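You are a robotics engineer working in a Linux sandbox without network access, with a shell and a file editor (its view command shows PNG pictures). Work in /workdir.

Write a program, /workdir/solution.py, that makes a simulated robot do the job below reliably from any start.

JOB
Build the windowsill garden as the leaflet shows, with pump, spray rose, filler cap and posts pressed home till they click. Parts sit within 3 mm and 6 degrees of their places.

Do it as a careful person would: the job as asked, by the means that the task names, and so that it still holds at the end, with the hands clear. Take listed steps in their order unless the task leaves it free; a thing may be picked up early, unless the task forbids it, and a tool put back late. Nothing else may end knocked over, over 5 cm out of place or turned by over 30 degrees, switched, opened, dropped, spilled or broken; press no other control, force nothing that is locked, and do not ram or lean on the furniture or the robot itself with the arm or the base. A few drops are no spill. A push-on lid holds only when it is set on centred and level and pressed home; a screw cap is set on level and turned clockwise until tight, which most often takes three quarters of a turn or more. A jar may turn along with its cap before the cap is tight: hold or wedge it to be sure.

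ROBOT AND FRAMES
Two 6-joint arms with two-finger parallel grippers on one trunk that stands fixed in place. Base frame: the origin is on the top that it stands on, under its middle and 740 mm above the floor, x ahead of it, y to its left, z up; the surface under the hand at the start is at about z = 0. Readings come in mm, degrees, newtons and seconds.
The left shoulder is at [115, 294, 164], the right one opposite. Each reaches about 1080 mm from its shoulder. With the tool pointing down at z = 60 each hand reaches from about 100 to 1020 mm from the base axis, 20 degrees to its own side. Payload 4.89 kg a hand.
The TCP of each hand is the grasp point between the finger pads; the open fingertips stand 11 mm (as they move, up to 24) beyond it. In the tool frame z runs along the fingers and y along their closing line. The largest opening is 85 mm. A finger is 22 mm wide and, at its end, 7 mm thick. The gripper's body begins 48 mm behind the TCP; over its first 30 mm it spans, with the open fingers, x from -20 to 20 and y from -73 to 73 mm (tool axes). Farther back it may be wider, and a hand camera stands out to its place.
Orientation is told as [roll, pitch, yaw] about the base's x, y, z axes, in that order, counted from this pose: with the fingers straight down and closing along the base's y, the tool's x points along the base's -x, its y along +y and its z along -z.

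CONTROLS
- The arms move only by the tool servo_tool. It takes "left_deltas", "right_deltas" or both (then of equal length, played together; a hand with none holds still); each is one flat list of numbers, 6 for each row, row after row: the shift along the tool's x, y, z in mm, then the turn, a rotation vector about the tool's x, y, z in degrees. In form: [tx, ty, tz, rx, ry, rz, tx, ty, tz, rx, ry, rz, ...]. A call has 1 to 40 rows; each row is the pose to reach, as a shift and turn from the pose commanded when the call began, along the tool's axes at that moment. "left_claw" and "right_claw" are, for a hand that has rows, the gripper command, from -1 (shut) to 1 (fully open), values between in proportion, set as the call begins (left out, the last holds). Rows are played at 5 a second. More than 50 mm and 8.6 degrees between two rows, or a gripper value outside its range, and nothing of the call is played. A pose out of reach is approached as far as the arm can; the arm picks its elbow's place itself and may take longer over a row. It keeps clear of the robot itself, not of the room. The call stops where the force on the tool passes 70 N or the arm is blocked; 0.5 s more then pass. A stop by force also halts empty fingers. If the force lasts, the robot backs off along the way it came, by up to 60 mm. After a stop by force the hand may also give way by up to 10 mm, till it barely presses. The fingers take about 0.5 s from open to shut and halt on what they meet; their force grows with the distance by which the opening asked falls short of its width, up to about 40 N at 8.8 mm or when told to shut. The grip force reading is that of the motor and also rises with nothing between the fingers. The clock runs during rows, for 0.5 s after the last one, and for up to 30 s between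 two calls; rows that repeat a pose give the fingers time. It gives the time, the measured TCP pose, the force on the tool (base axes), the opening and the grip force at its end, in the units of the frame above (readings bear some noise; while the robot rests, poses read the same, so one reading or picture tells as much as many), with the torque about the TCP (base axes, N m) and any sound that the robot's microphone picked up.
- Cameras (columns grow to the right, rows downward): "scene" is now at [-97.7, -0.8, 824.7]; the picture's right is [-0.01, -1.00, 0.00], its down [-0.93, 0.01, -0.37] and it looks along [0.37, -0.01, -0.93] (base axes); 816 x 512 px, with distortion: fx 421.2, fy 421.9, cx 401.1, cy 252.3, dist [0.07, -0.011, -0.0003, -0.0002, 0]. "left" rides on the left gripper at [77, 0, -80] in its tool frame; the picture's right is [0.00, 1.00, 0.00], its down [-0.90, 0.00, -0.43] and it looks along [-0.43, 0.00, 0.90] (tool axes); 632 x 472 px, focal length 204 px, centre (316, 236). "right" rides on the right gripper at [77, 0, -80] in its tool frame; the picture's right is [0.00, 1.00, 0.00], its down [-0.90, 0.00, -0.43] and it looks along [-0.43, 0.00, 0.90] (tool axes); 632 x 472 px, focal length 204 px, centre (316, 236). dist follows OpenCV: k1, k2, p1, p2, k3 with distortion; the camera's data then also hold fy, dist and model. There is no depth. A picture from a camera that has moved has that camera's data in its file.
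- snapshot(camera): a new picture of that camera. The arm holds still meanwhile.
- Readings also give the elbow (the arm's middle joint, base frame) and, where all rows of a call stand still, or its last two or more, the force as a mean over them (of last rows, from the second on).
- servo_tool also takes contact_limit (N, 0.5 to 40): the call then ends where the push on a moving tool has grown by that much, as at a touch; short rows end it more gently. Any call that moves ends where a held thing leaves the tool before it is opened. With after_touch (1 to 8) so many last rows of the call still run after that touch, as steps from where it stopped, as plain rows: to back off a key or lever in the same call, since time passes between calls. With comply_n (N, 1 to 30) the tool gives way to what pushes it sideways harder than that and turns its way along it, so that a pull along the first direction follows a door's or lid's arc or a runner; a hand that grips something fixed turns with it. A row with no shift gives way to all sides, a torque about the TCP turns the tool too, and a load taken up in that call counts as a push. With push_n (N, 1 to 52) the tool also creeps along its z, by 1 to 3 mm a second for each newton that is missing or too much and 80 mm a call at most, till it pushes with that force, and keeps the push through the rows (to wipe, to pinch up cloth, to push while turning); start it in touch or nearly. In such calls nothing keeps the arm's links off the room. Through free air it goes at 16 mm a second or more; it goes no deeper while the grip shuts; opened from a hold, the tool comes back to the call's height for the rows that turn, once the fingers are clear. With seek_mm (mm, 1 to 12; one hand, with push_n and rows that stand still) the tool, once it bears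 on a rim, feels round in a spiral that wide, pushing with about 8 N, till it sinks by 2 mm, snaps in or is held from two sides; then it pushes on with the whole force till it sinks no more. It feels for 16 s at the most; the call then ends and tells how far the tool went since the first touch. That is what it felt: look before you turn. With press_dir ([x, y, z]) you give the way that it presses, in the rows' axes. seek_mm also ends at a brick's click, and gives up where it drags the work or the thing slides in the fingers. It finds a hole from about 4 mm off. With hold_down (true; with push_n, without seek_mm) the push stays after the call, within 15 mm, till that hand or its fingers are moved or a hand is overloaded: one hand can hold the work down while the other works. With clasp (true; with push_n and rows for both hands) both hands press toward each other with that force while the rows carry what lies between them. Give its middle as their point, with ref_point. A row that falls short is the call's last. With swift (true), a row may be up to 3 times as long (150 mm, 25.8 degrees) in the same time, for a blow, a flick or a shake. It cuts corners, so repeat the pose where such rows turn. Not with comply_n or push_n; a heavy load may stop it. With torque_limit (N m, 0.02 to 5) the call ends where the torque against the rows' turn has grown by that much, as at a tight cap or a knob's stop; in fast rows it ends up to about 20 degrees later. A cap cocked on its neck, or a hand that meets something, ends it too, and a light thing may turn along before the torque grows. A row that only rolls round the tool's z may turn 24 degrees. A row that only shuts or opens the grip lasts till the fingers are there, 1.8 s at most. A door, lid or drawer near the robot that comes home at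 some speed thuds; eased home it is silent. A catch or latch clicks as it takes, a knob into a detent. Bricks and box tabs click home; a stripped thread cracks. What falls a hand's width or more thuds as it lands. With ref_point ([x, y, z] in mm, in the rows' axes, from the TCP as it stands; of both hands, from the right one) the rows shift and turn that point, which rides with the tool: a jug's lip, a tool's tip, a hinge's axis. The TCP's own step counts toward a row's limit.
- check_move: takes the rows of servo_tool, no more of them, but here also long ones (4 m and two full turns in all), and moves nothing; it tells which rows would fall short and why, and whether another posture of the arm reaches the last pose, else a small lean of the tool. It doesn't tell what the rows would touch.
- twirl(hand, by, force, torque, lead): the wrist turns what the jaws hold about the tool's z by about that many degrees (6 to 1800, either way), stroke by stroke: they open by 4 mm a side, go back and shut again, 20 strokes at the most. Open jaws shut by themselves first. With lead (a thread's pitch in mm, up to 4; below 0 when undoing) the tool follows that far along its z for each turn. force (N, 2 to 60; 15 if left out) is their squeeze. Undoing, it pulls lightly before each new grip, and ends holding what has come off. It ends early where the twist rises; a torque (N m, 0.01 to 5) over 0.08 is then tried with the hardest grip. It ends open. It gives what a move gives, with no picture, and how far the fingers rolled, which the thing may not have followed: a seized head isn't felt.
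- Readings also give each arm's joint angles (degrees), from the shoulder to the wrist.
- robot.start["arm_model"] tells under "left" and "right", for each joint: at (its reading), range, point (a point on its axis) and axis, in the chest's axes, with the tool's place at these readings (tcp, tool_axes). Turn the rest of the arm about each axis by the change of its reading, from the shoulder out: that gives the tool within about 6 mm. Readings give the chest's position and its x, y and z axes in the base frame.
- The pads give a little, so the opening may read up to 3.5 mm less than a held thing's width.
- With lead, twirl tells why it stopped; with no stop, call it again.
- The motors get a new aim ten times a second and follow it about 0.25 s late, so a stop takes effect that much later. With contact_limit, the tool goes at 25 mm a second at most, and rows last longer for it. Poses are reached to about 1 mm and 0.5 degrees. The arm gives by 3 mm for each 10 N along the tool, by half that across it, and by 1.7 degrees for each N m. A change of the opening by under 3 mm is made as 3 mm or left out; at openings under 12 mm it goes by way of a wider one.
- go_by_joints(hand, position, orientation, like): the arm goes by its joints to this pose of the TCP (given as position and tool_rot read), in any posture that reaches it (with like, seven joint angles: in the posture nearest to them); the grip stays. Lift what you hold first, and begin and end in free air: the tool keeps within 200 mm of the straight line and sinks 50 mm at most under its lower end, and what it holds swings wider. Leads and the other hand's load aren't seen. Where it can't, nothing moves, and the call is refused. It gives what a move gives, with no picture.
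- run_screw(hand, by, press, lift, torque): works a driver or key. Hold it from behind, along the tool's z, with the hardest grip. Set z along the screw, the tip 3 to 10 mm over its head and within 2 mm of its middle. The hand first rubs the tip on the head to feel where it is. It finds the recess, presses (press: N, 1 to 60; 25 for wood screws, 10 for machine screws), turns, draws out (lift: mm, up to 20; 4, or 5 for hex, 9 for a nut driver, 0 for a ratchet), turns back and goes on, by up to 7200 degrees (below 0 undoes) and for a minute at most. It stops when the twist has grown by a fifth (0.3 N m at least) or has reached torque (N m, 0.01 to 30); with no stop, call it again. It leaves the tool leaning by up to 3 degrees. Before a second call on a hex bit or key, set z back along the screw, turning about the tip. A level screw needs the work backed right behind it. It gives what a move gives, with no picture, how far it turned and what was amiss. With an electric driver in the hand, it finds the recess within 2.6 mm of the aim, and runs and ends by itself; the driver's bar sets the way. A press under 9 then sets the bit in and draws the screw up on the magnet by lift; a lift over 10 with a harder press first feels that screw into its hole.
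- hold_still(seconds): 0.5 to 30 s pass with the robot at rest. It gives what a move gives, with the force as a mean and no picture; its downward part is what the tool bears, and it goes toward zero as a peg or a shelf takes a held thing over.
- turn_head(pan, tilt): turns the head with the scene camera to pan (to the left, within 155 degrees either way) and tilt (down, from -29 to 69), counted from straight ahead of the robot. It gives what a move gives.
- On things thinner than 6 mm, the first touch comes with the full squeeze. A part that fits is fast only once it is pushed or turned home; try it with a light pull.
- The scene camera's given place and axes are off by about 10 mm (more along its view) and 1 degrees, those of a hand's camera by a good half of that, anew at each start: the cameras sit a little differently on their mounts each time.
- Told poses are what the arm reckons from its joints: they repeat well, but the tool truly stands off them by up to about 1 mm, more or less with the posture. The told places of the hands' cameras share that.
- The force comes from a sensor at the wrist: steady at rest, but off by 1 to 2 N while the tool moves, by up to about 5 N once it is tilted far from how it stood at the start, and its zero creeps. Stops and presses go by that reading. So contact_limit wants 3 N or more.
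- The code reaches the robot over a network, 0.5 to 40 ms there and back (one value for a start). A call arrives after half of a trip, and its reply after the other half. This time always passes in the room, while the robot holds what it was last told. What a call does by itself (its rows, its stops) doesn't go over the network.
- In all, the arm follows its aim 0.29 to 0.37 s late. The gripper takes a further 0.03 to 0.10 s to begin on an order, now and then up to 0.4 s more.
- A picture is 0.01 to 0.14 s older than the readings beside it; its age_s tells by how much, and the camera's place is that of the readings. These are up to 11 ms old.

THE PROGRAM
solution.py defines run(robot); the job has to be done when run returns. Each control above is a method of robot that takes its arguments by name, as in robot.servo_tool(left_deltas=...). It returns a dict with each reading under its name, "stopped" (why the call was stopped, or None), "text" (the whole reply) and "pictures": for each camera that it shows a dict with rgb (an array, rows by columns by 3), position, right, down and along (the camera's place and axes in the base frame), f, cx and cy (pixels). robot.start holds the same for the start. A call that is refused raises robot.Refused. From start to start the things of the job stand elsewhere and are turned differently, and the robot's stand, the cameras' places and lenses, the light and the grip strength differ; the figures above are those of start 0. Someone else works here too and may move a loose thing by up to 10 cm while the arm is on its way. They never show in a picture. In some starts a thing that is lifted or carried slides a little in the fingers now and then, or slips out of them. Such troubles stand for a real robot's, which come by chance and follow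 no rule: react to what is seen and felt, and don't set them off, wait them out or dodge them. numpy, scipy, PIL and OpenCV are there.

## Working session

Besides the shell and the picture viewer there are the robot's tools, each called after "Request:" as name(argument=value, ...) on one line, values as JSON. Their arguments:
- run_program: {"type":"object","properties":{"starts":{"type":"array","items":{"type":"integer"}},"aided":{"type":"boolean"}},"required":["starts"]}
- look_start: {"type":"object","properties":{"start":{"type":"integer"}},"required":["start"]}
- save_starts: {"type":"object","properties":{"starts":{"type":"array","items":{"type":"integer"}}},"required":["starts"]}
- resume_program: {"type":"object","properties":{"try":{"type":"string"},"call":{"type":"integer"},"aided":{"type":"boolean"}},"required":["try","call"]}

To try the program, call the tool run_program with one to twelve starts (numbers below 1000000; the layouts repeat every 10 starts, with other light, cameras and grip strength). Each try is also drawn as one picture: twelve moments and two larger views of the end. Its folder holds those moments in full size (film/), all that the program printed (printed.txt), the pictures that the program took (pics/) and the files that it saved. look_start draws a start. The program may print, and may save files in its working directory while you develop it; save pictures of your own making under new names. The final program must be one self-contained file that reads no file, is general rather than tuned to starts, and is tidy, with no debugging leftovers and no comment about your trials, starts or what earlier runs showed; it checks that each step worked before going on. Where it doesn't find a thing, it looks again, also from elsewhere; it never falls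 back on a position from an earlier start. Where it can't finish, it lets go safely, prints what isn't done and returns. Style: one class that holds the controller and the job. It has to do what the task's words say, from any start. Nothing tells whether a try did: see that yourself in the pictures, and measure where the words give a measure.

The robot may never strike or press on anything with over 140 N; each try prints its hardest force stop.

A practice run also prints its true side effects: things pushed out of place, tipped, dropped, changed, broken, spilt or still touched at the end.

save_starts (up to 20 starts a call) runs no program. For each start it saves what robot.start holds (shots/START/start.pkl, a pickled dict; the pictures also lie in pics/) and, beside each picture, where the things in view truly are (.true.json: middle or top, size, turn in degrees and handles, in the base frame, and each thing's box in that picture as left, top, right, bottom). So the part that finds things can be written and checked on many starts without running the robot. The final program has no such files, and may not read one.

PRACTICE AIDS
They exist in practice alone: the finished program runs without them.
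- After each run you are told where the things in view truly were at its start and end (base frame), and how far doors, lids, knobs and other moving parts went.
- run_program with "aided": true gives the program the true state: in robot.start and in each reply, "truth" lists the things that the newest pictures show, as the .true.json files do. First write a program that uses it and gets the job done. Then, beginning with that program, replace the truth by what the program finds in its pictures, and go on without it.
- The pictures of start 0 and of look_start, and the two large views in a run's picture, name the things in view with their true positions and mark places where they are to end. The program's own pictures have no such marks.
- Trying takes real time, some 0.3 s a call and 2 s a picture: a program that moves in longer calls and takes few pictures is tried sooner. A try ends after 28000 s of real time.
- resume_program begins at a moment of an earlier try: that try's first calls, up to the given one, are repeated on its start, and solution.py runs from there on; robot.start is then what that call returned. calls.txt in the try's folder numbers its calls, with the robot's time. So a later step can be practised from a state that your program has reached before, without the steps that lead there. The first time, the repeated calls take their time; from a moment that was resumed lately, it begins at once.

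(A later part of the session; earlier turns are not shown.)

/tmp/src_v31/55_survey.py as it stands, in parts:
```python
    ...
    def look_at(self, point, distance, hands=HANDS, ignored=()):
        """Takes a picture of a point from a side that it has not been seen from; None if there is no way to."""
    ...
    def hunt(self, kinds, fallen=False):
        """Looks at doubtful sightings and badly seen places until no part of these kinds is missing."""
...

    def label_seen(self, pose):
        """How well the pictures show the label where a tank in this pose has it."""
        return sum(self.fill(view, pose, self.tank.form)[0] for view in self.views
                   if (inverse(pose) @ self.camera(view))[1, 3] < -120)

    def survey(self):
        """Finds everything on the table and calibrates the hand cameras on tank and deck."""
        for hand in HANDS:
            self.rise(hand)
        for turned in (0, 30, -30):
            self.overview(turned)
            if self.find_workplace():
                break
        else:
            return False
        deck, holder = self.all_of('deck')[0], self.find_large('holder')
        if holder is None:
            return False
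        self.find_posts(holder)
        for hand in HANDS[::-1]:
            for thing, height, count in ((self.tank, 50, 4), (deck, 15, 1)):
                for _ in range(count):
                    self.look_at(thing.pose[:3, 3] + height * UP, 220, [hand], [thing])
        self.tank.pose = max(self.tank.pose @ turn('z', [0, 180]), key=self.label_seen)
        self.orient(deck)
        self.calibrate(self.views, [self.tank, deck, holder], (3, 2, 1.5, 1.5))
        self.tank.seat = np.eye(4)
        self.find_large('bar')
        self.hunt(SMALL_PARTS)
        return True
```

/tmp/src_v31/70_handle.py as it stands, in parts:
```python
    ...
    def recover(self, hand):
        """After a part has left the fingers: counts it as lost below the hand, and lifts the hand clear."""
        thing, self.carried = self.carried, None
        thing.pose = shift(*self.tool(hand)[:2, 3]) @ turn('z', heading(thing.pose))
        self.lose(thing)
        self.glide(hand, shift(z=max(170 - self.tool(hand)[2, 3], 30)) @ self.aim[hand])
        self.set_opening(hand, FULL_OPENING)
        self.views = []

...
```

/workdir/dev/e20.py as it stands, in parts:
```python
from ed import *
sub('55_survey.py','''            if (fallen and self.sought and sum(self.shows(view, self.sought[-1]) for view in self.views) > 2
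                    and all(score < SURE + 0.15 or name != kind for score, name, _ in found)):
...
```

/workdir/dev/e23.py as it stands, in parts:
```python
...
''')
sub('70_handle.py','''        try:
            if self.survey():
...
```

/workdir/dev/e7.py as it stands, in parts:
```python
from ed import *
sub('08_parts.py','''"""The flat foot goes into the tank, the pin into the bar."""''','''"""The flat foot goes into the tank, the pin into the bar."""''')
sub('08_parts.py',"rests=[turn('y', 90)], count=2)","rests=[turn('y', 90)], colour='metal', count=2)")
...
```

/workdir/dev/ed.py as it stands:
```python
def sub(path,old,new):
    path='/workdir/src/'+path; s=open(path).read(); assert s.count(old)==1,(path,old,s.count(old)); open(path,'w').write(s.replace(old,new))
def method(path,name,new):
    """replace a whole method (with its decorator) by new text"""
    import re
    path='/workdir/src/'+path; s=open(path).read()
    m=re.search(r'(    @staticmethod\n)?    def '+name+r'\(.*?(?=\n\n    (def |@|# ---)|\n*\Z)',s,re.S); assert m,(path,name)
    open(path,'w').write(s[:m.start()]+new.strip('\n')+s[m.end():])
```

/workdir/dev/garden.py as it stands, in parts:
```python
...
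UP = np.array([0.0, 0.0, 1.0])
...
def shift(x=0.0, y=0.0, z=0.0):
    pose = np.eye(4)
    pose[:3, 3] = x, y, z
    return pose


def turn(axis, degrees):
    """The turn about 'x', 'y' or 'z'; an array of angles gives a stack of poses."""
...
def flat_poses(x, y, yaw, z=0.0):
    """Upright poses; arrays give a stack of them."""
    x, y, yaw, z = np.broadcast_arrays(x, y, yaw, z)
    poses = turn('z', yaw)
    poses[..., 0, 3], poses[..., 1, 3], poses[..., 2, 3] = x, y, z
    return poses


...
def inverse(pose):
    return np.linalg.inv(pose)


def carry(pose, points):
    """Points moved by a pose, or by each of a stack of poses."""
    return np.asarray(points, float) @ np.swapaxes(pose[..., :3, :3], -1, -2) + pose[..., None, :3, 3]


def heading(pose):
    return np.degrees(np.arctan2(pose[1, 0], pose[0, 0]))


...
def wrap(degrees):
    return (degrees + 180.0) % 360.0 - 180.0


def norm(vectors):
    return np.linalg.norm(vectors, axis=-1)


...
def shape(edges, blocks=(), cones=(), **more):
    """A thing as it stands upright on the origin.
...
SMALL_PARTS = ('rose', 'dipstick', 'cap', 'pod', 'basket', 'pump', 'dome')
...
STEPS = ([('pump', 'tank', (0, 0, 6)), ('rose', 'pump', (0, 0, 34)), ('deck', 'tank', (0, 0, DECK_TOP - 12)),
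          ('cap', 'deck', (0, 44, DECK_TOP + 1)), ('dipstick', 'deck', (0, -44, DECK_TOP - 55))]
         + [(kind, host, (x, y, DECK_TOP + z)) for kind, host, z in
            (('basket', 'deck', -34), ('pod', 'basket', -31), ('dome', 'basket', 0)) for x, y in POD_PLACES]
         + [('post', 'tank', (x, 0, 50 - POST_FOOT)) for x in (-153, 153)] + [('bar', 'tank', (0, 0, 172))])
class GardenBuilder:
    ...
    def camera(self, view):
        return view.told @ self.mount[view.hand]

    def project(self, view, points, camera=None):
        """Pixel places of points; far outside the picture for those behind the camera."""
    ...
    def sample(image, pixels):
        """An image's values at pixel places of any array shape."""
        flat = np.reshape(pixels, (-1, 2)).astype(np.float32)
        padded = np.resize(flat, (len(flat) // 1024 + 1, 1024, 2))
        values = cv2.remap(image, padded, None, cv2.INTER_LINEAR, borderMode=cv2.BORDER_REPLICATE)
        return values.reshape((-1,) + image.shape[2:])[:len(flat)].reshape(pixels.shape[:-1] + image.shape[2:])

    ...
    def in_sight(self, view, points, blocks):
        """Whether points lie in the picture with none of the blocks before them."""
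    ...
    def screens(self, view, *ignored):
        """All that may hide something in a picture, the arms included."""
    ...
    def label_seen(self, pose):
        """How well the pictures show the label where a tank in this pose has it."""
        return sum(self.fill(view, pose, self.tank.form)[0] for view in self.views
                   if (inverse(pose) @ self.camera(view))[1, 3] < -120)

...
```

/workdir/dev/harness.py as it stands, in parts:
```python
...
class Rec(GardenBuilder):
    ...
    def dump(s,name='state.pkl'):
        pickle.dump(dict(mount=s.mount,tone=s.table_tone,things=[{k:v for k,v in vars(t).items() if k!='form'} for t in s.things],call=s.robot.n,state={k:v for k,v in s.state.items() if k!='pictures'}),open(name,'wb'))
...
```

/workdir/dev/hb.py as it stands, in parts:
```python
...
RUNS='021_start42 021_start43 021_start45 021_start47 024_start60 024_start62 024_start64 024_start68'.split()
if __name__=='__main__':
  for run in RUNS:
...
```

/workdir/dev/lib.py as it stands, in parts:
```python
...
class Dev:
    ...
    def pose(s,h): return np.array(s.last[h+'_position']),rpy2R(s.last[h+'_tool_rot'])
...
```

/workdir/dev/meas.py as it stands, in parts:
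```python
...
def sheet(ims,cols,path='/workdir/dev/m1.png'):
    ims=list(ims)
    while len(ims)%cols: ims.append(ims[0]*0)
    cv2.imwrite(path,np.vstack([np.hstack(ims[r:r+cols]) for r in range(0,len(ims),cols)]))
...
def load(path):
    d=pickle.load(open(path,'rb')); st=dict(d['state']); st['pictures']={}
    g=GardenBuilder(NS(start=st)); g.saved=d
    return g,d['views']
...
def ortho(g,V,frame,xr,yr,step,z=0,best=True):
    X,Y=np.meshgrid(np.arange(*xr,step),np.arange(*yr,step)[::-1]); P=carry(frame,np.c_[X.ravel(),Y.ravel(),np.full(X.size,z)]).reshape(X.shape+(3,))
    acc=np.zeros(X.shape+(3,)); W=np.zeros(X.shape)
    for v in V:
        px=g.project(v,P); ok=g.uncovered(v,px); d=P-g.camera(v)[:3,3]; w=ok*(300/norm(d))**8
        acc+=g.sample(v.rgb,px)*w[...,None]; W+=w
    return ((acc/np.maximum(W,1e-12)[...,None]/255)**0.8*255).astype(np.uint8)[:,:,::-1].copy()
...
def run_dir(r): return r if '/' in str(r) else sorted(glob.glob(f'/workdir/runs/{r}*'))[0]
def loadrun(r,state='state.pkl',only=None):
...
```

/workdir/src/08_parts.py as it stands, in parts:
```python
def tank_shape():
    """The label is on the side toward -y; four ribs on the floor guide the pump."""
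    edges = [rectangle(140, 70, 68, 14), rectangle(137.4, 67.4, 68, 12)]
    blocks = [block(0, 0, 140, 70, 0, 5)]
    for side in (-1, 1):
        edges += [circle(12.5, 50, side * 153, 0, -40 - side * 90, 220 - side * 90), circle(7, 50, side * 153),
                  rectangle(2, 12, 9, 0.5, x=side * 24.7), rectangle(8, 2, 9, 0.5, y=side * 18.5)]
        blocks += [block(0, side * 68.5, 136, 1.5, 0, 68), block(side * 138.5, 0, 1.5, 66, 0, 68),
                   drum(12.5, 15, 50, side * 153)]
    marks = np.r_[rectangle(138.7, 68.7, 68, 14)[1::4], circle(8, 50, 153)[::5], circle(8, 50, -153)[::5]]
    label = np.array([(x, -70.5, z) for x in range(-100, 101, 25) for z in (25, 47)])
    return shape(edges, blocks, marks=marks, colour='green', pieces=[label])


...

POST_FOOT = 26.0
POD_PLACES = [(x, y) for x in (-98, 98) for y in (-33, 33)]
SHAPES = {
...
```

```bash
cd /workdir && cp /tmp/src_v31/*.py src/ && cd dev && cat > /tmp/e4.py <<'EOF'
from ed import *
sub('70_handle.py','''        thing, self.carried = self.carried, None
''','''        thing, self.carried = self.carried, None
        print(f'The {thing.kind} has slipped out of the fingers.')
''')
EOF
PYTHONPATH=. python3 /tmp/e4.py; cd ..; dev/final.sh; diff solution.py runs/032_start140/solution.py; cp -r src /tmp/src_v32
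```

```text
2107 dev/garden.py
2034d2033
<         print(f'The {thing.kind} has slipped out of the fingers.')
```

Request:
run_program(starts=[145,146,147,148,149])

```text
start 145: the program ran to its end; ended at 1582 s after 901 calls; force stops 0; side effects: none; picture: runs/033_start145/film.png
truly, at the start (base frame, mm): planting deck middle [487.0, -120.0, 16.0], turned -145.0 degrees; slotted basket middle [656.0, 327.0, 23.0], turned -109.0 degrees; cress pod middle [517.0, 240.0, 32.0], turned -3.0 degrees; growing dome middle [99.0, 121.0, 22.0], turned -7.0 degrees; slotted basket middle [499.0, 430.0, 23.0], turned -98.0 degrees; cress pod middle [749.0, 537.0, 32.0], turned 64.0 degrees; growing dome middle [255.0, 153.0, 22.0], turned -22.0 degrees; slotted basket middle [275.0, 345.0, 23.0], turned 65.0 degrees; cress pod middle [399.0, 520.0, 32.0], turned 144.0 degrees; growing dome middle [151.0, 28.0, 22.0], turned -72.0 degrees; slotted basket middle [450.0, 274.0, 23.0], turned 32.0 degrees; cress pod middle [631.0, 165.0, 32.0], turned 0.0 degrees; growing dome middle [328.0, -239.0, 22.0], turned -70.0 degrees; dipstick middle [196.0, -199.0, 35.0], turned -177.0 degrees; lamp bar middle [-55.0, -133.0, 8.0], turned -59.0 degrees; small pump middle [786.0, 340.0, 16.0], turned 71.0 degrees
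truly, at the end (base frame, mm): planting deck middle [386.0, 62.0, 77.0], turned -141.0 degrees; slotted basket middle [483.0, 98.0, 62.0], turned -130.0 degrees; cress pod middle [442.0, 150.0, 74.0], turned -10.0 degrees; growing dome middle [330.0, -25.0, 95.0], turned 4.0 degrees; slotted basket middle [288.0, 26.0, 62.0], turned -149.0 degrees; cress pod middle [331.0, -25.0, 74.0], turned -1.0 degrees; growing dome middle [484.0, 98.0, 95.0], turned -13.0 degrees; slotted basket middle [330.0, -25.0, 62.0], turned 58.0 degrees; cress pod middle [289.0, 26.0, 74.0], turned 62.0 degrees; growing dome middle [289.0, 26.0, 95.0], turned -78.0 degrees; slotted basket middle [442.0, 149.0, 62.0], turned -49.0 degrees; cress pod middle [484.0, 99.0, 74.0], turned 9.0 degrees; growing dome middle [441.0, 150.0, 95.0], turned -46.0 degrees; dipstick middle [358.0, 96.0, 53.0], turned 132.0 degrees; lamp bar middle [385.0, 61.0, 180.0], turned -141.0 degrees; filler cap middle [414.0, 27.0, 83.0], turned -83.0 degrees
The pump has slipped out of the fingers.
The pump has slipped out of the fingers.
The garden is built.

start 146: the program ran to its end; ended at 1535 s after 899 calls; force stops 0; side effects: none; picture: runs/033_start146/film.png
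truly, at the start (base frame, mm): planting deck middle [364.0, -97.0, 16.0], turned -133.0 degrees; slotted basket middle [221.0, 259.0, 23.0], turned 8.0 degrees; cress pod middle [654.0, 361.0, 32.0], turned 14.0 degrees; growing dome middle [156.0, -158.0, 22.0], turned 60.0 degrees; slotted basket middle [292.0, 406.0, 23.0], turned -45.0 degrees; cress pod middle [494.0, 378.0, 32.0], turned 106.0 degrees; growing dome middle [-75.0, -62.0, 22.0], turned -40.0 degrees; slotted basket middle [430.0, 331.0, 23.0], turned 131.0 degrees; cress pod middle [517.0, 463.0, 32.0], turned -74.0 degrees; growing dome middle [-38.0, 94.0, 22.0], turned -19.0 degrees; slotted basket middle [575.0, 294.0, 23.0], turned -140.0 degrees; cress pod middle [479.0, 263.0, 32.0], turned -17.0 degrees; growing dome middle [98.0, -253.0, 22.0], turned 75.0 degrees; dipstick middle [118.0, 177.0, 35.0], turned -47.0 degrees; lamp bar middle [-176.0, -189.0, 8.0], turned -80.0 degrees; small pump middle [202.0, 347.0, 16.0], turned -76.0 degrees
truly, at the end (base frame, mm): planting deck middle [251.0, 93.0, 77.0], turned -142.0 degrees; slotted basket middle [195.0, 7.0, 62.0], turned -14.0 degrees; cress pod middle [308.0, 179.0, 74.0], turned -7.0 degrees; growing dome middle [308.0, 180.0, 95.0], turned 129.0 degrees; slotted basket middle [154.0, 58.0, 62.0], turned -70.0 degrees; cress pod middle [154.0, 59.0, 74.0], turned 39.0 degrees; growing dome middle [195.0, 7.0, 95.0], turned -31.0 degrees; slotted basket middle [348.0, 127.0, 62.0], turned 110.0 degrees; cress pod middle [348.0, 127.0, 74.0], turned -125.0 degrees; growing dome middle [348.0, 127.0, 95.0], turned 4.0 degrees; slotted basket middle [308.0, 180.0, 62.0], turned -162.0 degrees; cress pod middle [195.0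, 8.0, 74.0], turned 128.0 degrees; growing dome middle [154.0, 59.0, 95.0], turned 128.0 degrees; dipstick middle [224.0, 128.0, 53.0], turned 7.0 degrees; lamp bar middle [251.0, 93.0, 180.0], turned -142.0 degrees; filler cap middle [278.0, 59.0, 83.0], turned 22.0 degrees
The pod has slipped out of the fingers.
The garden is built.

start 147: the program ran to its end; ended at 1567 s after 931 calls; force stops 0; side effects: none; picture: runs/033_start147/film.png
truly, at the start (base frame, mm): planting deck middle [539.0, -365.0, 16.0], turned -63.0 degrees; slotted basket middle [602.0, 155.0, 23.0], turned 82.0 degrees; cress pod middle [903.0, -119.0, 32.0], turned 120.0 degrees; growing dome middle [495.0, 191.0, 22.0], turned 164.0 degrees; slotted basket middle [485.0, 82.0, 23.0], turned 148.0 degrees; cress pod middle [939.0, 56.0, 32.0], turned -76.0 degrees; growing dome middle [356.0, -255.0, 22.0], turned -153.0 degrees; slotted basket middle [992.0, -80.0, 23.0], turned 64.0 degrees; cress pod middle [1005.0, 7.0, 32.0], turned -106.0 degrees; growing dome middle [373.0, 108.0, 22.0], turned -35.0 degrees; slotted basket middle [594.0, 48.0, 23.0], turned -130.0 degrees; cress pod middle [842.0, -40.0, 32.0], turned 30.0 degrees; growing dome middle [207.0, 26.0, 22.0], turned -2.0 degrees; dipstick middle [121.0, -192.0, 35.0], turned 9.0 degrees; lamp bar middle [122.0, 29.0, 8.0], turned -89.0 degrees; small pump middle [705.0, 115.0, 16.0], turned 68.0 degrees
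truly, at the end (base frame, mm): planting deck middle [553.0, -96.0, 77.0], turned -177.0 degrees; slotted basket middle [652.0, -123.0, 62.0], turned 86.0 degrees; cress pod middle [653.0, -123.0, 74.0], turned 168.0 degrees; growing dome middle [651.0, -123.0, 95.0], turned 123.0 degrees; slotted basket middle [648.0, -57.0, 62.0], turned 120.0 degrees; cress pod middle [453.0, -68.0, 74.0], turned -88.0 degrees; growing dome middle [649.0, -57.0, 95.0], turned -135.0 degrees; slotted basket middle [457.0, -134.0, 62.0], turned 68.0 degrees; cress pod middle [457.0, -134.0, 74.0], turned -117.0 degrees; growing dome middle [453.0, -67.0, 95.0], turned -47.0 degrees; slotted basket middle [453.0, -68.0, 62.0], turned 173.0 degrees; cress pod middle [648.0, -57.0, 74.0], turned 33.0 degrees; growing dome middle [457.0, -134.0, 95.0], turned -14.0 degrees; dipstick middle [550.0, -52.0, 53.0], turned 42.0 degrees; lamp bar middle [554.0, -96.0, 180.0], turned 4.0 degrees; filler cap middle [555.0, -140.0, 83.0], turned -169.0 degrees
The garden is built.

start 148: the program ran to its end; ended at 1640 s after 903 calls; force stops 0; side effects: none; picture: runs/033_start148/film.png
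truly, at the start (base frame, mm): planting deck middle [335.0, -359.0, 16.0], turned 44.0 degrees; slotted basket middle [482.0, 30.0, 23.0], turned 104.0 degrees; cress pod middle [836.0, 87.0, 32.0], turned 58.0 degrees; growing dome middle [233.0, 164.0, 22.0], turned -88.0 degrees; slotted basket middle [711.0, 162.0, 23.0], turned -177.0 degrees; cress pod middle [749.0, -78.0, 32.0], turned 175.0 degrees; slotted basket middle [401.0, 151.0, 23.0], turned -120.0 degrees; cress pod middle [728.0, -4.0, 32.0], turned -31.0 degrees; slotted basket middle [782.0, 214.0, 23.0], turned -1.0 degrees; cress pod middle [576.0, 43.0, 32.0], turned -171.0 degrees; growing dome middle [76.0, 76.0, 22.0], turned -95.0 degrees; dipstick middle [348.0, 65.0, 35.0], turned 2.0 degrees; lamp bar middle [-93.0, -121.0, 8.0], turned -84.0 degrees; small pump middle [685.0, -92.0, 16.0], turned -27.0 degrees; spray rose middle [668.0, 53.0, 13.0], turned -151.0 degrees; filler cap middle [591.0, -121.0, 9.0], turned 3.0 degrees
truly, at the end (base frame, mm): planting deck middle [319.0, -99.0, 77.0], turned -174.0 degrees; slotted basket middle [225.0, -141.0, 62.0], turned 94.0 degrees; cress pod middle [225.0, -142.0, 74.0], turned 3.0 degrees; growing dome middle [413.0, -57.0, 95.0], turned -97.0 degrees; slotted basket middle [420.0, -123.0, 62.0], turned 158.0 degrees; cress pod middle [219.0, -76.0, 74.0], turned -149.0 degrees; growing dome middle [225.0, -141.0, 95.0], turned -107.0 degrees; slotted basket middle [218.0, -76.0, 62.0], turned -173.0 degrees; cress pod middle [420.0, -122.0, 74.0], turned -100.0 degrees; growing dome middle [219.0, -75.0, 95.0], turned 79.0 degrees; slotted basket middle [413.0, -57.0, 62.0], turned -71.0 degrees; cress pod middle [413.0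, -57.0, 74.0], turned -166.0 degrees; growing dome middle [420.0, -122.0, 95.0], turned -28.0 degrees; dipstick middle [314.0, -56.0, 53.0], turned -22.0 degrees; lamp bar middle [319.0, -100.0, 180.0], turned -174.0 degrees; filler cap middle [323.0, -143.0, 83.0], turned -19.0 degrees
The deck has slipped out of the fingers.
The garden is built.

start 149: the program ran to its end; ended at 1754 s after 1005 calls; force stops 0; side effects: none; picture: runs/033_start149/film.png
truly, at the start (base frame, mm): planting deck middle [414.0, -327.0, 16.0], turned -139.0 degrees; slotted basket middle [1028.0, 185.0, 23.0], turned -52.0 degrees; cress pod middle [964.0, 120.0, 32.0], turned 14.0 degrees; slotted basket middle [812.0, 281.0, 23.0], turned -178.0 degrees; cress pod middle [1055.0, -2.0, 32.0], turned -90.0 degrees; growing dome middle [296.0, 3.0, 22.0], turned 169.0 degrees; slotted basket middle [661.0, 212.0, 23.0], turned 105.0 degrees; cress pod middle [963.0, -107.0, 32.0], turned 0.0 degrees; growing dome middle [55.0, -99.0, 22.0], turned 108.0 degrees; slotted basket middle [787.0, 106.0, 23.0], turned -19.0 degrees; cress pod middle [688.0, 113.0, 32.0], turned 174.0 degrees; growing dome middle [378.0, 101.0, 22.0], turned 119.0 degrees; dipstick middle [557.0, 63.0, 35.0], turned 61.0 degrees; lamp bar middle [156.0, -92.0, 8.0], turned -82.0 degrees; small pump middle [834.0, -109.0, 16.0], turned 24.0 degrees; spray rose middle [798.0, -11.0, 13.0], turned -21.0 degrees
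truly, at the end (base frame, mm): planting deck middle [553.0, -78.0, 77.0], turned -173.0 degrees; slotted basket middle [452.0, -57.0, 62.0], turned -54.0 degrees; cress pod middle [655.0, -100.0, 74.0], turned -3.0 degrees; growing dome middle [460.0, -123.0, 95.0], turned -133.0 degrees; slotted basket middle [646.0, -33.0, 62.0], turned 159.0 degrees; cress pod middle [460.0, -122.0, 74.0], turned -96.0 degrees; growing dome middle [646.0, -32.0, 95.0], turned 176.0 degrees; slotted basket middle [460.0, -123.0, 62.0], turned -4.0 degrees; cress pod middle [452.0, -56.0, 74.0], turned 38.0 degrees; growing dome middle [451.0, -57.0, 95.0], turned 86.0 degrees; slotted basket middle [654.0, -99.0, 62.0], turned -43.0 degrees; cress pod middle [647.0, -34.0, 74.0], turned 168.0 degrees; growing dome middle [654.0, -98.0, 95.0], turned 95.0 degrees; dipstick middle [548.0, -34.0, 53.0], turned 53.0 degrees; lamp bar middle [553.0, -78.0, 180.0], turned -174.0 degrees; filler cap middle [558.0, -121.0, 83.0], turned -176.0 degrees
The basket has slipped out of the fingers.
The garden is built.
```

```bash
cd /workdir/dev && cat > ends.txt <<'EOF'
140 322 92 -140 | 268 3 375 180 268 4 375 180 226 53 225 54 225 54 269 4 418 130 418 130 417 130 375 181 | 293 125 | 321 91 -140 | 350 59
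141 515 -182 173 | 608 -227 421 -138 607 -227 422 -138 414 -202 614 -161 615 -161 615 -162 422 -138 414 -203 609 -227 414 -203 | 520 -138 | 515 -183 174 | 510 -226
142 303 58 -142 | 206 23 361 145 206 23 247 -29 401 94 247 -29 400 93 248 -29 360 145 360 145 206 22 400 93 | 276 92 | 303 57 38 | 330 23
144 307 89 48 | 349 184 217 39 217 38 267 -6 268 -7 349 184 397 141 348 185 397 140 217 38 397 140 266 -6 | 340 60 | 306 89 48 | 274 119
145 386 62 -141 | 483 98 442 150 330 -25 288 26 331 -25 484 98 330 -25 289 26 289 26 442 149 484 99 441 150 | 358 96 | 385 61 -141 | 414 27
146 251 93 -142 | 195 7 308 179 308 180 154 58 154 59 195 7 348 127 348 127 348 127 308 180 195 8 154 59 | 224 128 | 251 93 -142 | 278 59
147 553 -96 -177 | 652 -123 653 -123 651 -123 648 -57 453 -68 649 -57 457 -134 457 -134 453 -67 453 -68 648 -57 457 -134 | 550 -52 | 554 -96 4 | 555 -140
148 319 -99 -174 | 225 -141 225 -142 413 -57 420 -123 219 -76 225 -141 218 -76 420 -122 219 -75 413 -57 413 -57 420 -122 | 314 -56 | 319 -100 -174 | 323 -143
149 553 -78 -173 | 452 -57 655 -100 460 -123 646 -33 460 -122 646 -32 460 -123 452 -56 451 -57 654 -99 647 -34 654 -98 | 548 -34 | 553 -78 -174 | 558 -121
EOF
cat > ends.py <<'EOF'
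"""largest sideways error of each kind, against the deck and against the bar (which sits on the tank's posts)"""
from garden import *
import sys
for l in open('ends.txt'):
    if sys.argv[1:] and l.split()[0] not in sys.argv[1:]: continue
    a,P,dip,bar,cap=[np.array(x.split(),float) for x in l.split('|')]; P=P.reshape(-1,2); out=[]
    yaw=a[3]+((bar[2]-a[3]+90)%180-90)/2
    for c in (a[1:3],bar[:2]):
        F=flat_poses(*c,yaw); L=lambda p:carry(inverse(F),np.c_[np.atleast_2d(p),np.zeros(len(np.atleast_2d(p)))])[:,:2]
        e=norm(np.abs(L(P))-[98,33]).reshape(4,3).max(0); full=all(len({tuple(s) for s in np.sign(L(P[k::3]))})==4 for k in range(3))
        out.append(' '.join(f'{x:.1f}' for x in [*e,norm(L(dip)-[0,-44])[0],norm(L(cap)-[0,44])[0]]))
    print(int(a[0]),'basket/pod/dome/dip/cap vs deck',out[0],'| vs bar',out[1],'| bar-deck %.1f'%norm(a[1:3]-bar[:2]),'all holes' if full else 'HOLE EMPTY')
EOF
python3 ends.py
cat > endpics.py <<'EOF'
import sys,cv2,numpy as np,glob
ims=[]
for r in sys.argv[1:]:
    P=sorted(glob.glob(r+'/pics/*.png'),key=lambda p:int(p.split('/')[-1].split('_')[0]))
    a=cv2.imread(P[-1])[:330,116:516][::-1,::-1]; b=cv2.imread(r+'/film.png')[600:,692:1228]
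    im=np.vstack([cv2.resize(a,(320,264),interpolation=cv2.INTER_AREA),cv2.resize(b,(320,239),interpolation=cv2.INTER_AREA)]); cv2.putText(im,r[-3:],(5,20),0,0.6,(0,255,255),2); ims.append(im)
cv2.imwrite('/workdir/dev/m1.png',np.hstack(ims))
EOF
python3 endpics.py ../runs/033_*
```

```text
140 basket/pod/dome/dip/cap vs deck 0.9 1.3 1.1 1.0 0.8 | vs bar 1.5 2.3 1.7 0.4 1.9 | bar-deck 1.4 all holes
141 basket/pod/dome/dip/cap vs deck 1.3 2.0 2.2 0.3 0.3 | vs bar 1.7 2.7 2.1 1.3 0.7 | bar-deck 1.0 all holes
142 basket/pod/dome/dip/cap vs deck 1.1 2.0 1.1 0.7 0.3 | vs bar 1.8 2.7 1.8 0.3 0.7 | bar-deck 1.0 all holes
144 basket/pod/dome/dip/cap vs deck 1.3 2.3 1.0 0.5 0.6 | vs bar 2.1 3.2 2.0 1.4 0.9 | bar-deck 1.0 all holes
145 basket/pod/dome/dip/cap vs deck 1.1 1.4 1.1 0.4 0.9 | vs bar 1.7 2.9 2.3 1.1 1.3 | bar-deck 1.4 all holes
146 basket/pod/dome/dip/cap vs deck 1.0 1.6 1.0 0.3 0.7 | vs bar 1.0 1.6 1.0 0.3 0.7 | bar-deck 0.0 all holes
147 basket/pod/dome/dip/cap vs deck 1.1 1.1 2.1 0.3 0.7 | vs bar 1.8 1.8 2.8 1.3 1.7 | bar-deck 1.0 all holes
148 basket/pod/dome/dip/cap vs deck 1.4 1.1 1.7 0.9 0.6 | vs bar 2.1 1.7 2.6 0.5 1.0 | bar-deck 1.0 all holes
149 basket/pod/dome/dip/cap vs deck 1.3 0.9 2.2 0.3 0.7 | vs bar 1.3 0.9 2.2 0.3 0.7 | bar-deck 0.0 all holes
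```

View /workdir/dev/m1.png

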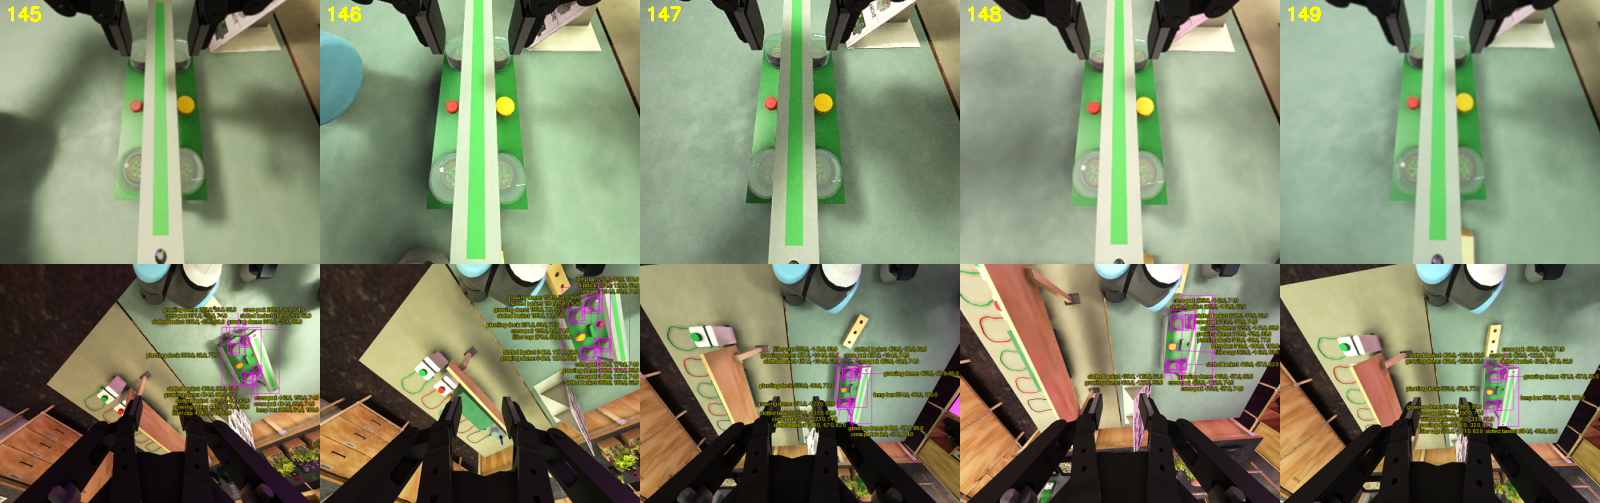

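```bash
cd /workdir/dev && export OMP_NUM_THREADS=1 && cat > t87.py <<'EOF'
"""true errors against the tank, whose pose per layout is pooled over all runs and shots"""
from meas import *
import json,re,collections
tank=collections.defaultdict(list); est=collections.defaultdict(list); ends={}
for p in glob.glob('../shots/*/**/*.true.json',recursive=True):
    d=json.load(open(p)); d=d if isinstance(d,list) else d.get('things',d)
    for t in d:
        if 'tank' in t['name']: tank[int(p.split('/')[2])%10].append((*t['centre'][:2],t['yaw']))
for run in sorted(glob.glob('../runs/02[1-9]_*')+glob.glob('../runs/03[01]_*')):
    n=int(run.split('start')[-1])
    try: d=pickle.load(open(sorted(glob.glob(run+'/state[0-9]*.pkl'),key=lambda s:int(re.findall(r'state(\d+)',s)[0]))[0],'rb')); g,V=loadrun(run,only=lambda v:False)
    except Exception as e: continue
    p=[t['pose'] for t in d['things'] if t['kind']=='tank'][0]; est[n%10].append((p[0,3],p[1,3],heading(p)))
    for v in V[:20]:
        for t in v.truth or []:
            if 'tank' in t['name']: tank[n%10].append((*t['centre'][:2],t['yaw']))
    if norm((g.tank.pose-p)[:2,3])<4:
        last={}
        for v in V[-40:]:
            for t in v.truth or []:
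                c=carry(inverse(g.tank.pose),[t['centre']])[0]
                for i,(k,_,P) in enumerate(STEPS):
                    if t['name'].split()[-1]==k and norm(c[:2]-P[:2])<8 and abs(t['centre'][2]-dict(deck=77,cap=83,dipstick=53,basket=62,pod=74,dome=95,bar=180).get(k,0))<1.5: last[i]=t['centre'][:2]
        ends[run[-12:]]=(n%10,last)
for k in range(10):
    e=np.array(est[k]); print(k,set(tank[k]),np.median(e,0).round(2),(e-np.median(e,0)).clip(-2,2).std(0).round(2),len(e))
pickle.dump((dict(tank),dict(est),ends),open('/tmp/t87.pkl','wb'))
EOF
python3 t87.py
```

```text
0 set() [ 321.73   91.18 -139.4 ] [0.11 0.26 1.01] 5
1 set() [ 516.15 -182.51  173.71] [0.45 0.31 0.8 ] 5
2 set() [303.32  57.42 -51.55] [0.3  0.34 2.  ] 6
3 {(540.0, -140.0, 179.0)} [ 539.52 -140.17  178.91] [0.33 0.39 0.75] 6
4 set() [306.89  90.3   48.1 ] [0.27 0.21 1.01] 5
5 {(386.0, 61.0, -141.0)} [ 386.     61.23 -141.21] [0.26 0.2  0.06] 5
6 set() [251.39  92.26  38.26] [0.07 0.19 0.02] 4
7 {(554.0, -96.0, -176.0)} [ 553.45  -96.13 -176.46] [0.34 0.19 0.04] 5
8 set() [ 319.26  -99.99 -174.3 ] [0.56 0.46 0.06] 3
9 set() [ 552.6   -77.59 -173.47] [0.2  0.17 0.05] 3
```

```bash
cd /workdir/dev && export OMP_NUM_THREADS=1 && cat > t88.py <<'EOF'
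from meas import *
import re,collections
R=collections.defaultdict(list)
for run in sorted(glob.glob('../runs/02[1-9]_*')+glob.glob('../runs/03[01]_*')):
    n=int(run.split('start')[-1])
    try: d=pickle.load(open(sorted(glob.glob(run+'/state[0-9]*.pkl'),key=lambda s:int(re.findall(r'state(\d+)',s)[0]))[0],'rb'))
    except Exception as e: continue
    p=[t['pose'] for t in d['things'] if t['kind']=='tank'][0]; R[n%10].append(f"{run[8:11]}:{heading(p):.0f}")
for k in range(10): print(k,*R[k])
EOF
python3 t88.py
```

```text
0 024:40 025:-139 026:41 027:41 029:-139 030:-140
1 023:174 025:-6 026:174 027:174 028:174 030:174
2 021:-142 023:-142 024:-142 027:38 029:38 031:38
3 021:179 024:179 025:179 026:179 027:-1 029:179 031:179
4 024:-132 025:48 027:-132 028:48 030:48
5 021:-141 023:-141 026:-141 027:-141 029:-141 031:-141
6 023:38 025:38 028:38 030:38
7 021:-176 023:-176 025:-176 028:-177 031:-176
8 024:-174 029:-174 031:-174
9 023:-173 028:-174 030:-173
```

```bash
cd /workdir/dev && export OMP_NUM_THREADS=1 && cat > t89.py <<'EOF'
"""both long walls of the tank, rectified, as the survey saw them; left: the wall the program took for the label's"""
from meas import *
import re
def first_state(run): return sorted(glob.glob(run+'/state[0-9]*.pkl'),key=lambda s:int(re.findall(r'state(\d+)',s)[0]))[0].split('/')[-1]
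def survey_views(run):
    run=run_dir(run); st=first_state(run); call=pickle.load(open(run+'/'+st,'rb'))['call']
    g,V=loadrun(run,st,only=lambda v:v.call<=call); return g,[v for v in V if v.call<=call]
if __name__=='__main__':
  ims=[]
  for run in sys.argv[1:]:
    g,V=survey_views(run); g.views=V
    for flip in (0,180):
        P=g.tank.pose@turn('z',flip); F=P@shift(0,-70.5,0)@turn('x',90)
        def q(v):
            e=(inverse(F)@g.camera(v))[:3,3]-[0,35,0]; return e[2]/norm(e)**3*g.in_sight(v,carry(P,g.tank.form.paint),g.screens(v,g.tank)).mean()
        v=max(V,key=q); im=ortho(g,[v],F,(-160,160),(-10,80),0.55); cv2.putText(im,f'{run} {heading(P):.0f} s{g.label_seen(P):.2f}',(5,14),0,0.5,(0,255,255),1); ims.append(im)
  sheet(ims,2)
EOF
python3 t89.py 027_start90 030_start120 030_start124 030_start126 029_start112 027_start93 030_start129
```

```text
(no output)
```

View /workdir/dev/m1.png

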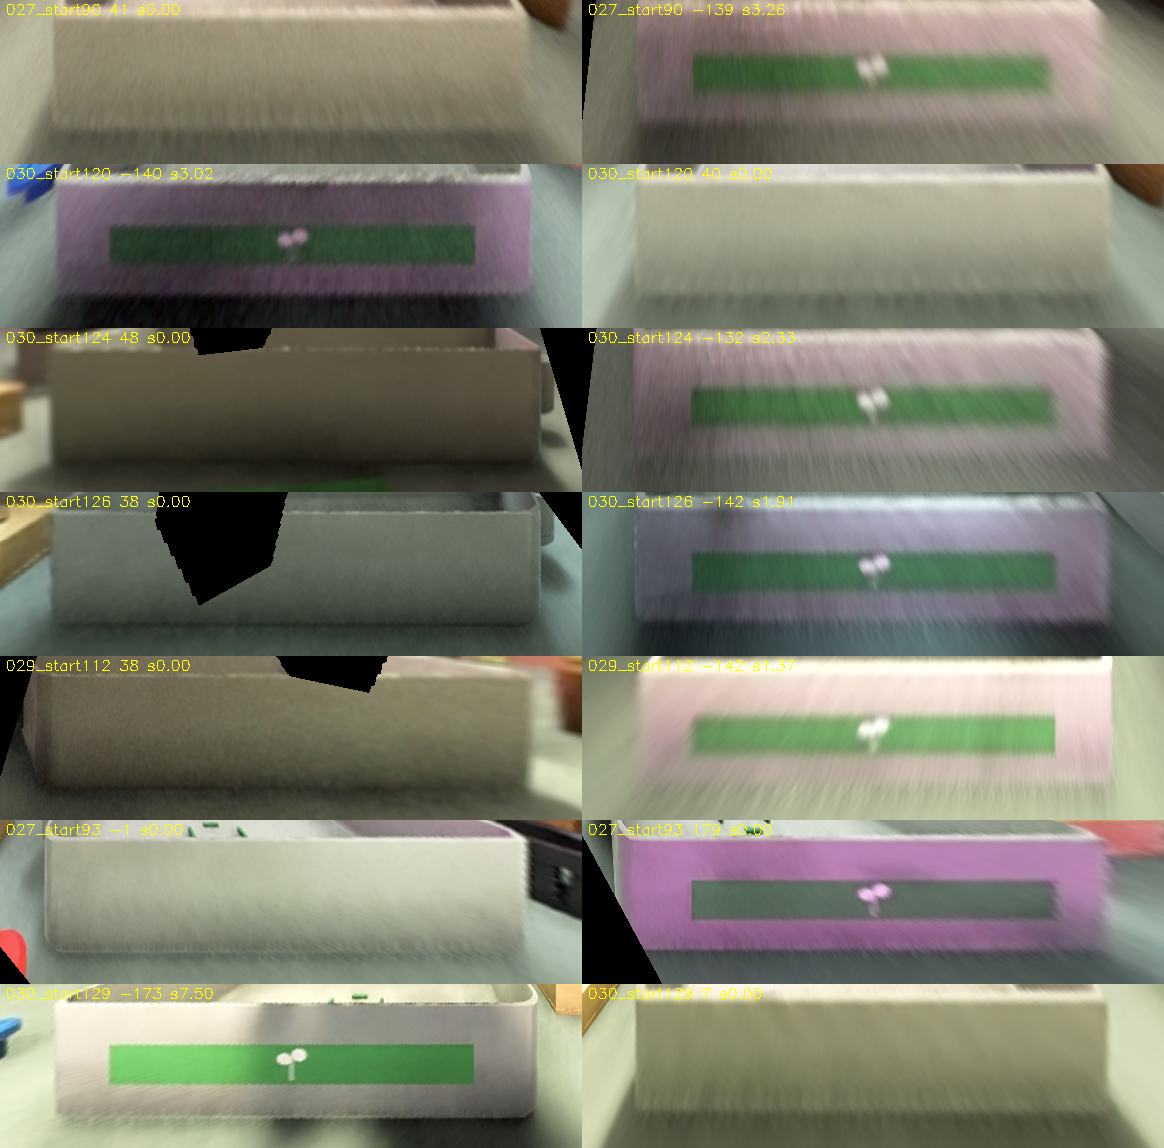

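```bash
cd /workdir/dev && export OMP_NUM_THREADS=1 && cat > t90.py <<'EOF'
from t89 import *
TRUE=[-139.5,174,-142,179,-132,-141,-142,-176,-174,-173.5]
def per_view(g,pose,view):
    rows=carry(pose,[[(x,-71,z) for x in range(-90,91,20)] for z in (17,36,56)])
    eye=(inverse(pose)@g.camera(view))[:3,3]-[0,-70,36]
    px=view.focal[0]*20*-eye[1]/norm(eye)**2
    if px<1: return None
    seen=np.all([g.in_sight(view,r,g.screens(view,g.tank)) for r in rows],0)
    if seen.sum()<3: return None
    b,m,a=np.log(g.sample(view.rgb,g.project(view,rows))[...,0]+12.0)
    return px,seen.sum(),np.median((np.minimum(a,b)-m)[seen])
D=[]
for run in sorted(glob.glob('../runs/02[1-9]_*')+glob.glob('../runs/03[01]_*'))[int(sys.argv[1])::2]:
    n=int(run.split('start')[-1])
    try: g,V=survey_views(run)
    except Exception as e: continue
    if len(V)<18: continue
    wrong=abs(wrap(heading(g.tank.pose)-TRUE[n%10]))>90; P=g.tank.pose@turn('z',180*wrong)
    k=max(i for i,v in enumerate(V) if i==0 or v.things and not any(t[0] in('bar',)+SMALL_PARTS for t in v.things) and not np.allclose(v.mount['left'],g.mount['left']))+1
    all_things=g.things; g.things=[t for t in g.things if t.kind not in SMALL_PARTS+('bar',)]; g.views=V[:k]; old=[g.label_seen(P@turn('z',f)) for f in(0,180)]
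    for f in (0,180):
        for i,v in enumerate(V):
            r=per_view(g,P@turn('z',f),v)
            if r: D.append((n,f,i<k,*r))
    if wrong: print(run[-12:],k,len(V),'old',np.round(old,2))
np.save(f'/tmp/t90_{sys.argv[1]}.npy',np.array(D,float))
EOF
python3 t90.py 0 > /tmp/a.txt & python3 t90.py 1; wait; cat /tmp/a.txt; python3 - <<'EOF'
import numpy as np
D=np.r_[np.load('/tmp/t90_0.npy'),np.load('/tmp/t90_1.npy')]
for lo,hi in ((1,2),(2,3),(3,4),(4,6),(6,99)):
    for f in (0,180):
        s=D[(D[:,1]==f)&(D[:,3]>=lo)&(D[:,3]<hi)]; print(lo,hi,f,len(s),np.percentile(s[:,5],[0,2,10,50,90,98,100]).round(2))
N=np.unique(D[:,0]); 
for early in (1,0):
  print('views>=2px', 'early' if early else 'all',[tuple(int(((D[:,0]==n)&(D[:,1]==f)&(D[:,3]>=2)&(D[:,2]>=early)).sum()) for f in (0,180)) for n in N])
EOF
```

```text
/024_start60 18 24 old [0. 0.]
/025_start71 18 23 old [0. 0.]
/025_start74 18 24 old [0. 0.]
/027_start93 18 24 old [0. 0.]
028_start104 18 25 old [0. 0.]
030_start126 18 24 old [0. 0.]
031_start132 18 24 old [0. 0.]
/023_start56 18 25 old [0.04 0.  ]
/025_start76 18 24 old [0. 0.]
/026_start80 18 22 old [0. 0.]
/027_start90 18 24 old [0. 0.]
/027_start92 18 24 old [0. 0.]
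028_start106 18 26 old [0. 0.]
029_start112 18 23 old [0. 0.]
030_start124 18 24 old [0. 0.]
1 2 0 32 [-0.05  0.    0.14  0.3   0.47  0.56  0.57]
1 2 180 39 [-0.51 -0.38 -0.31 -0.13 -0.07 -0.05 -0.04]
2 3 0 60 [0.02 0.24 0.28 0.4  0.51 0.57 0.62]
2 3 180 72 [-0.21 -0.19 -0.18 -0.14 -0.08 -0.04 -0.03]
3 4 0 66 [-0.42  0.2   0.32  0.4   0.54  0.59  0.6 ]
3 4 180 45 [-0.4  -0.34 -0.29 -0.2  -0.12 -0.04 -0.02]
4 6 0 74 [-0.1   0.08  0.31  0.45  0.56  0.58  0.59]
4 6 180 42 [-0.42 -0.41 -0.36 -0.13 -0.07 -0.05 -0.04]
6 99 0 118 [-0.49  0.23  0.27  0.38  0.52  0.54  0.56]
6 99 180 129 [-0.5  -0.43 -0.41 -0.36 -0.16 -0.13 -0.12]
views>=2px early [(2, 8), (8, 2), (2, 5), (5, 5), (7, 2), (2, 7), (2, 6), (2, 8), (5, 4), (6, 3), (1, 8), (2, 8), (6, 4), (2, 9), (4, 3), (1, 8), (6, 2), (7, 4), (1, 8), (2, 8), (5, 2), (1, 8), (7, 2), (7, 3), (2, 6), (1, 8), (7, 3), (1, 8), (6, 3), (2, 8), (2, 5), (6, 4), (1, 9), (2, 7), (5, 2), (5, 4), (1, 8), (1, 8), (7, 3), (2, 5), (5, 4), (2, 8), (7, 3), (1, 8), (2, 6), (5, 3), (1, 7), (7, 4), (2, 6), (6, 2), (6, 4)]
views>=2px all [(5, 9), (10, 3), (4, 6), (6, 5), (8, 2), (3, 8), (4, 7), (4, 8), (8, 4), (10, 3), (4, 8), (4, 8), (8, 5), (3, 9), (6, 3), (4, 8), (8, 2), (9, 5), (3, 8), (3, 8), (10, 2), (4, 8), (10, 2), (10, 4), (5, 7), (4, 8), (10, 3), (2, 8), (9, 3), (5, 8), (5, 6), (8, 4), (4, 9), (4, 7), (9, 2), (8, 4), (4, 8), (2, 9), (10, 3), (4, 6), (8, 4), (5, 8), (10, 3), (3, 8), (4, 6), (8, 3), (4, 8), (9, 4), (9, 8), (9, 2), (8, 4)]
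```

```bash
cd /workdir/dev && export OMP_NUM_THREADS=1 && cat > /tmp/e5.py <<'EOF'
from ed import *
sub('08_parts.py','''    label = np.array([(x, -70.5, z) for x in range(-100, 101, 25) for z in (25, 47)])
    return shape(edges, blocks, marks=marks, colour='green', pieces=[label])
''','''    return shape(edges, blocks, marks=marks)
''')
sub('08_parts.py','''POST_FOOT = 26.0
''','''# Rows of points on the tank's front: below its label, on it and above it.
LABEL_ROWS = np.array([[(x, -71, z) for x in range(-90, 91, 20)] for z in (17, 36, 56)])
POST_FOOT = 26.0
''')
f='55_survey.py'
method(f,'label_seen','''
    def label_seen(self, pose):
        """How much the pictures speak for or against the label, a dark band, where a tank in this pose has it."""
        rows, evidence = carry(pose, LABEL_ROWS), 0.0
        for view in self.views:
            ray = rows.mean((0, 1)) - self.camera(view)[:3, 3]
            if ray @ pose[:3, 1] > norm(ray) ** 2 / 2000:
                seen = np.all([self.in_sight(view, row, self.screens(view, self.tank)) for row in rows], 0)
                below, band, above = np.log(self.sample(view.rgb, self.project(view, rows))[..., 0] + 12.0)
                evidence += np.clip(np.minimum(below, above) - band - 0.1, -0.2, 0.2)[seen].sum()
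        return evidence

    def find_front(self):
        """Turns the tank's pose the right way round, looking from elsewhere while that is in doubt."""
        poses = self.tank.pose @ turn('z', [0, 180])
        for _ in range(8):
            evidence = [self.label_seen(pose) for pose in poses]
            if np.ptp(evidence) > 4:
                self.tank.pose = poses[np.argmax(evidence)]
                return True
            self.look_at(self.tank.pose[:3, 3] + 50 * UP, 300, ignored=[self.tank])
        return False
''')
sub(f,'''        self.tank.pose = max(self.tank.pose @ turn('z', [0, 180]), key=self.label_seen)
''','')
sub(f,'''        self.hunt(SMALL_PARTS)
        return True''','''        self.hunt(SMALL_PARTS)
        return self.find_front()''')
EOF
PYTHONPATH=. python3 /tmp/e5.py; ./build.sh; cat > t91.py <<'EOF'
from t89 import *
TRUE=[-139.5,174,-142,179,-132,-141,-142,-176,-174,-173.5]; out=[]
for run in sorted(glob.glob('../runs/02[1-9]_*')+glob.glob('../runs/03[01]_*'))[int(sys.argv[1])::2]:
    n=int(run.split('start')[-1])
    try: g,V=survey_views(run)
    except Exception as e: continue
    if len(V)<18: continue
    wrong=abs(wrap(heading(g.tank.pose)-TRUE[n%10]))>90; P=g.tank.pose@turn('z',180*wrong); g.views=V
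    out.append('%.0f/%.0f'%tuple(g.label_seen(P@turn('z',f)) for f in (0,180)))
print(*out)
EOF
python3 t91.py 0 & python3 t91.py 1; wait; ls /workdir /workdir/dev/*.png
```

```text
2124 dev/garden.py
8/-15 7/-11 6/-14 7/-15 19/-6 6/-13 6/-15 7/-11 15/-8 5/-15 6/-12 6/-12 4/-14 7/-13 15/-7 8/-13 14/-8 4/-16 7/-11 8/-13 4/-14 16/-6 14/-6 14/-3
18/-5 11/-9 14/-3 7/-13 12/-7 6/-12 14/-9 10/-6 13/-3 4/-13 12/-3 17/-3 18/-7 9/-12 16/-5 12/-5 9/-11 4/-15 13/-3 6/-12 16/-5 9/-7 18/-3 7/-11 4/-13 13/-15 13/-7
/workdir/dev/m1.png
/workdir/dev/m2.png

/workdir:
__pycache__
dev
pics
runs
shots
solution.py
src
start0
```

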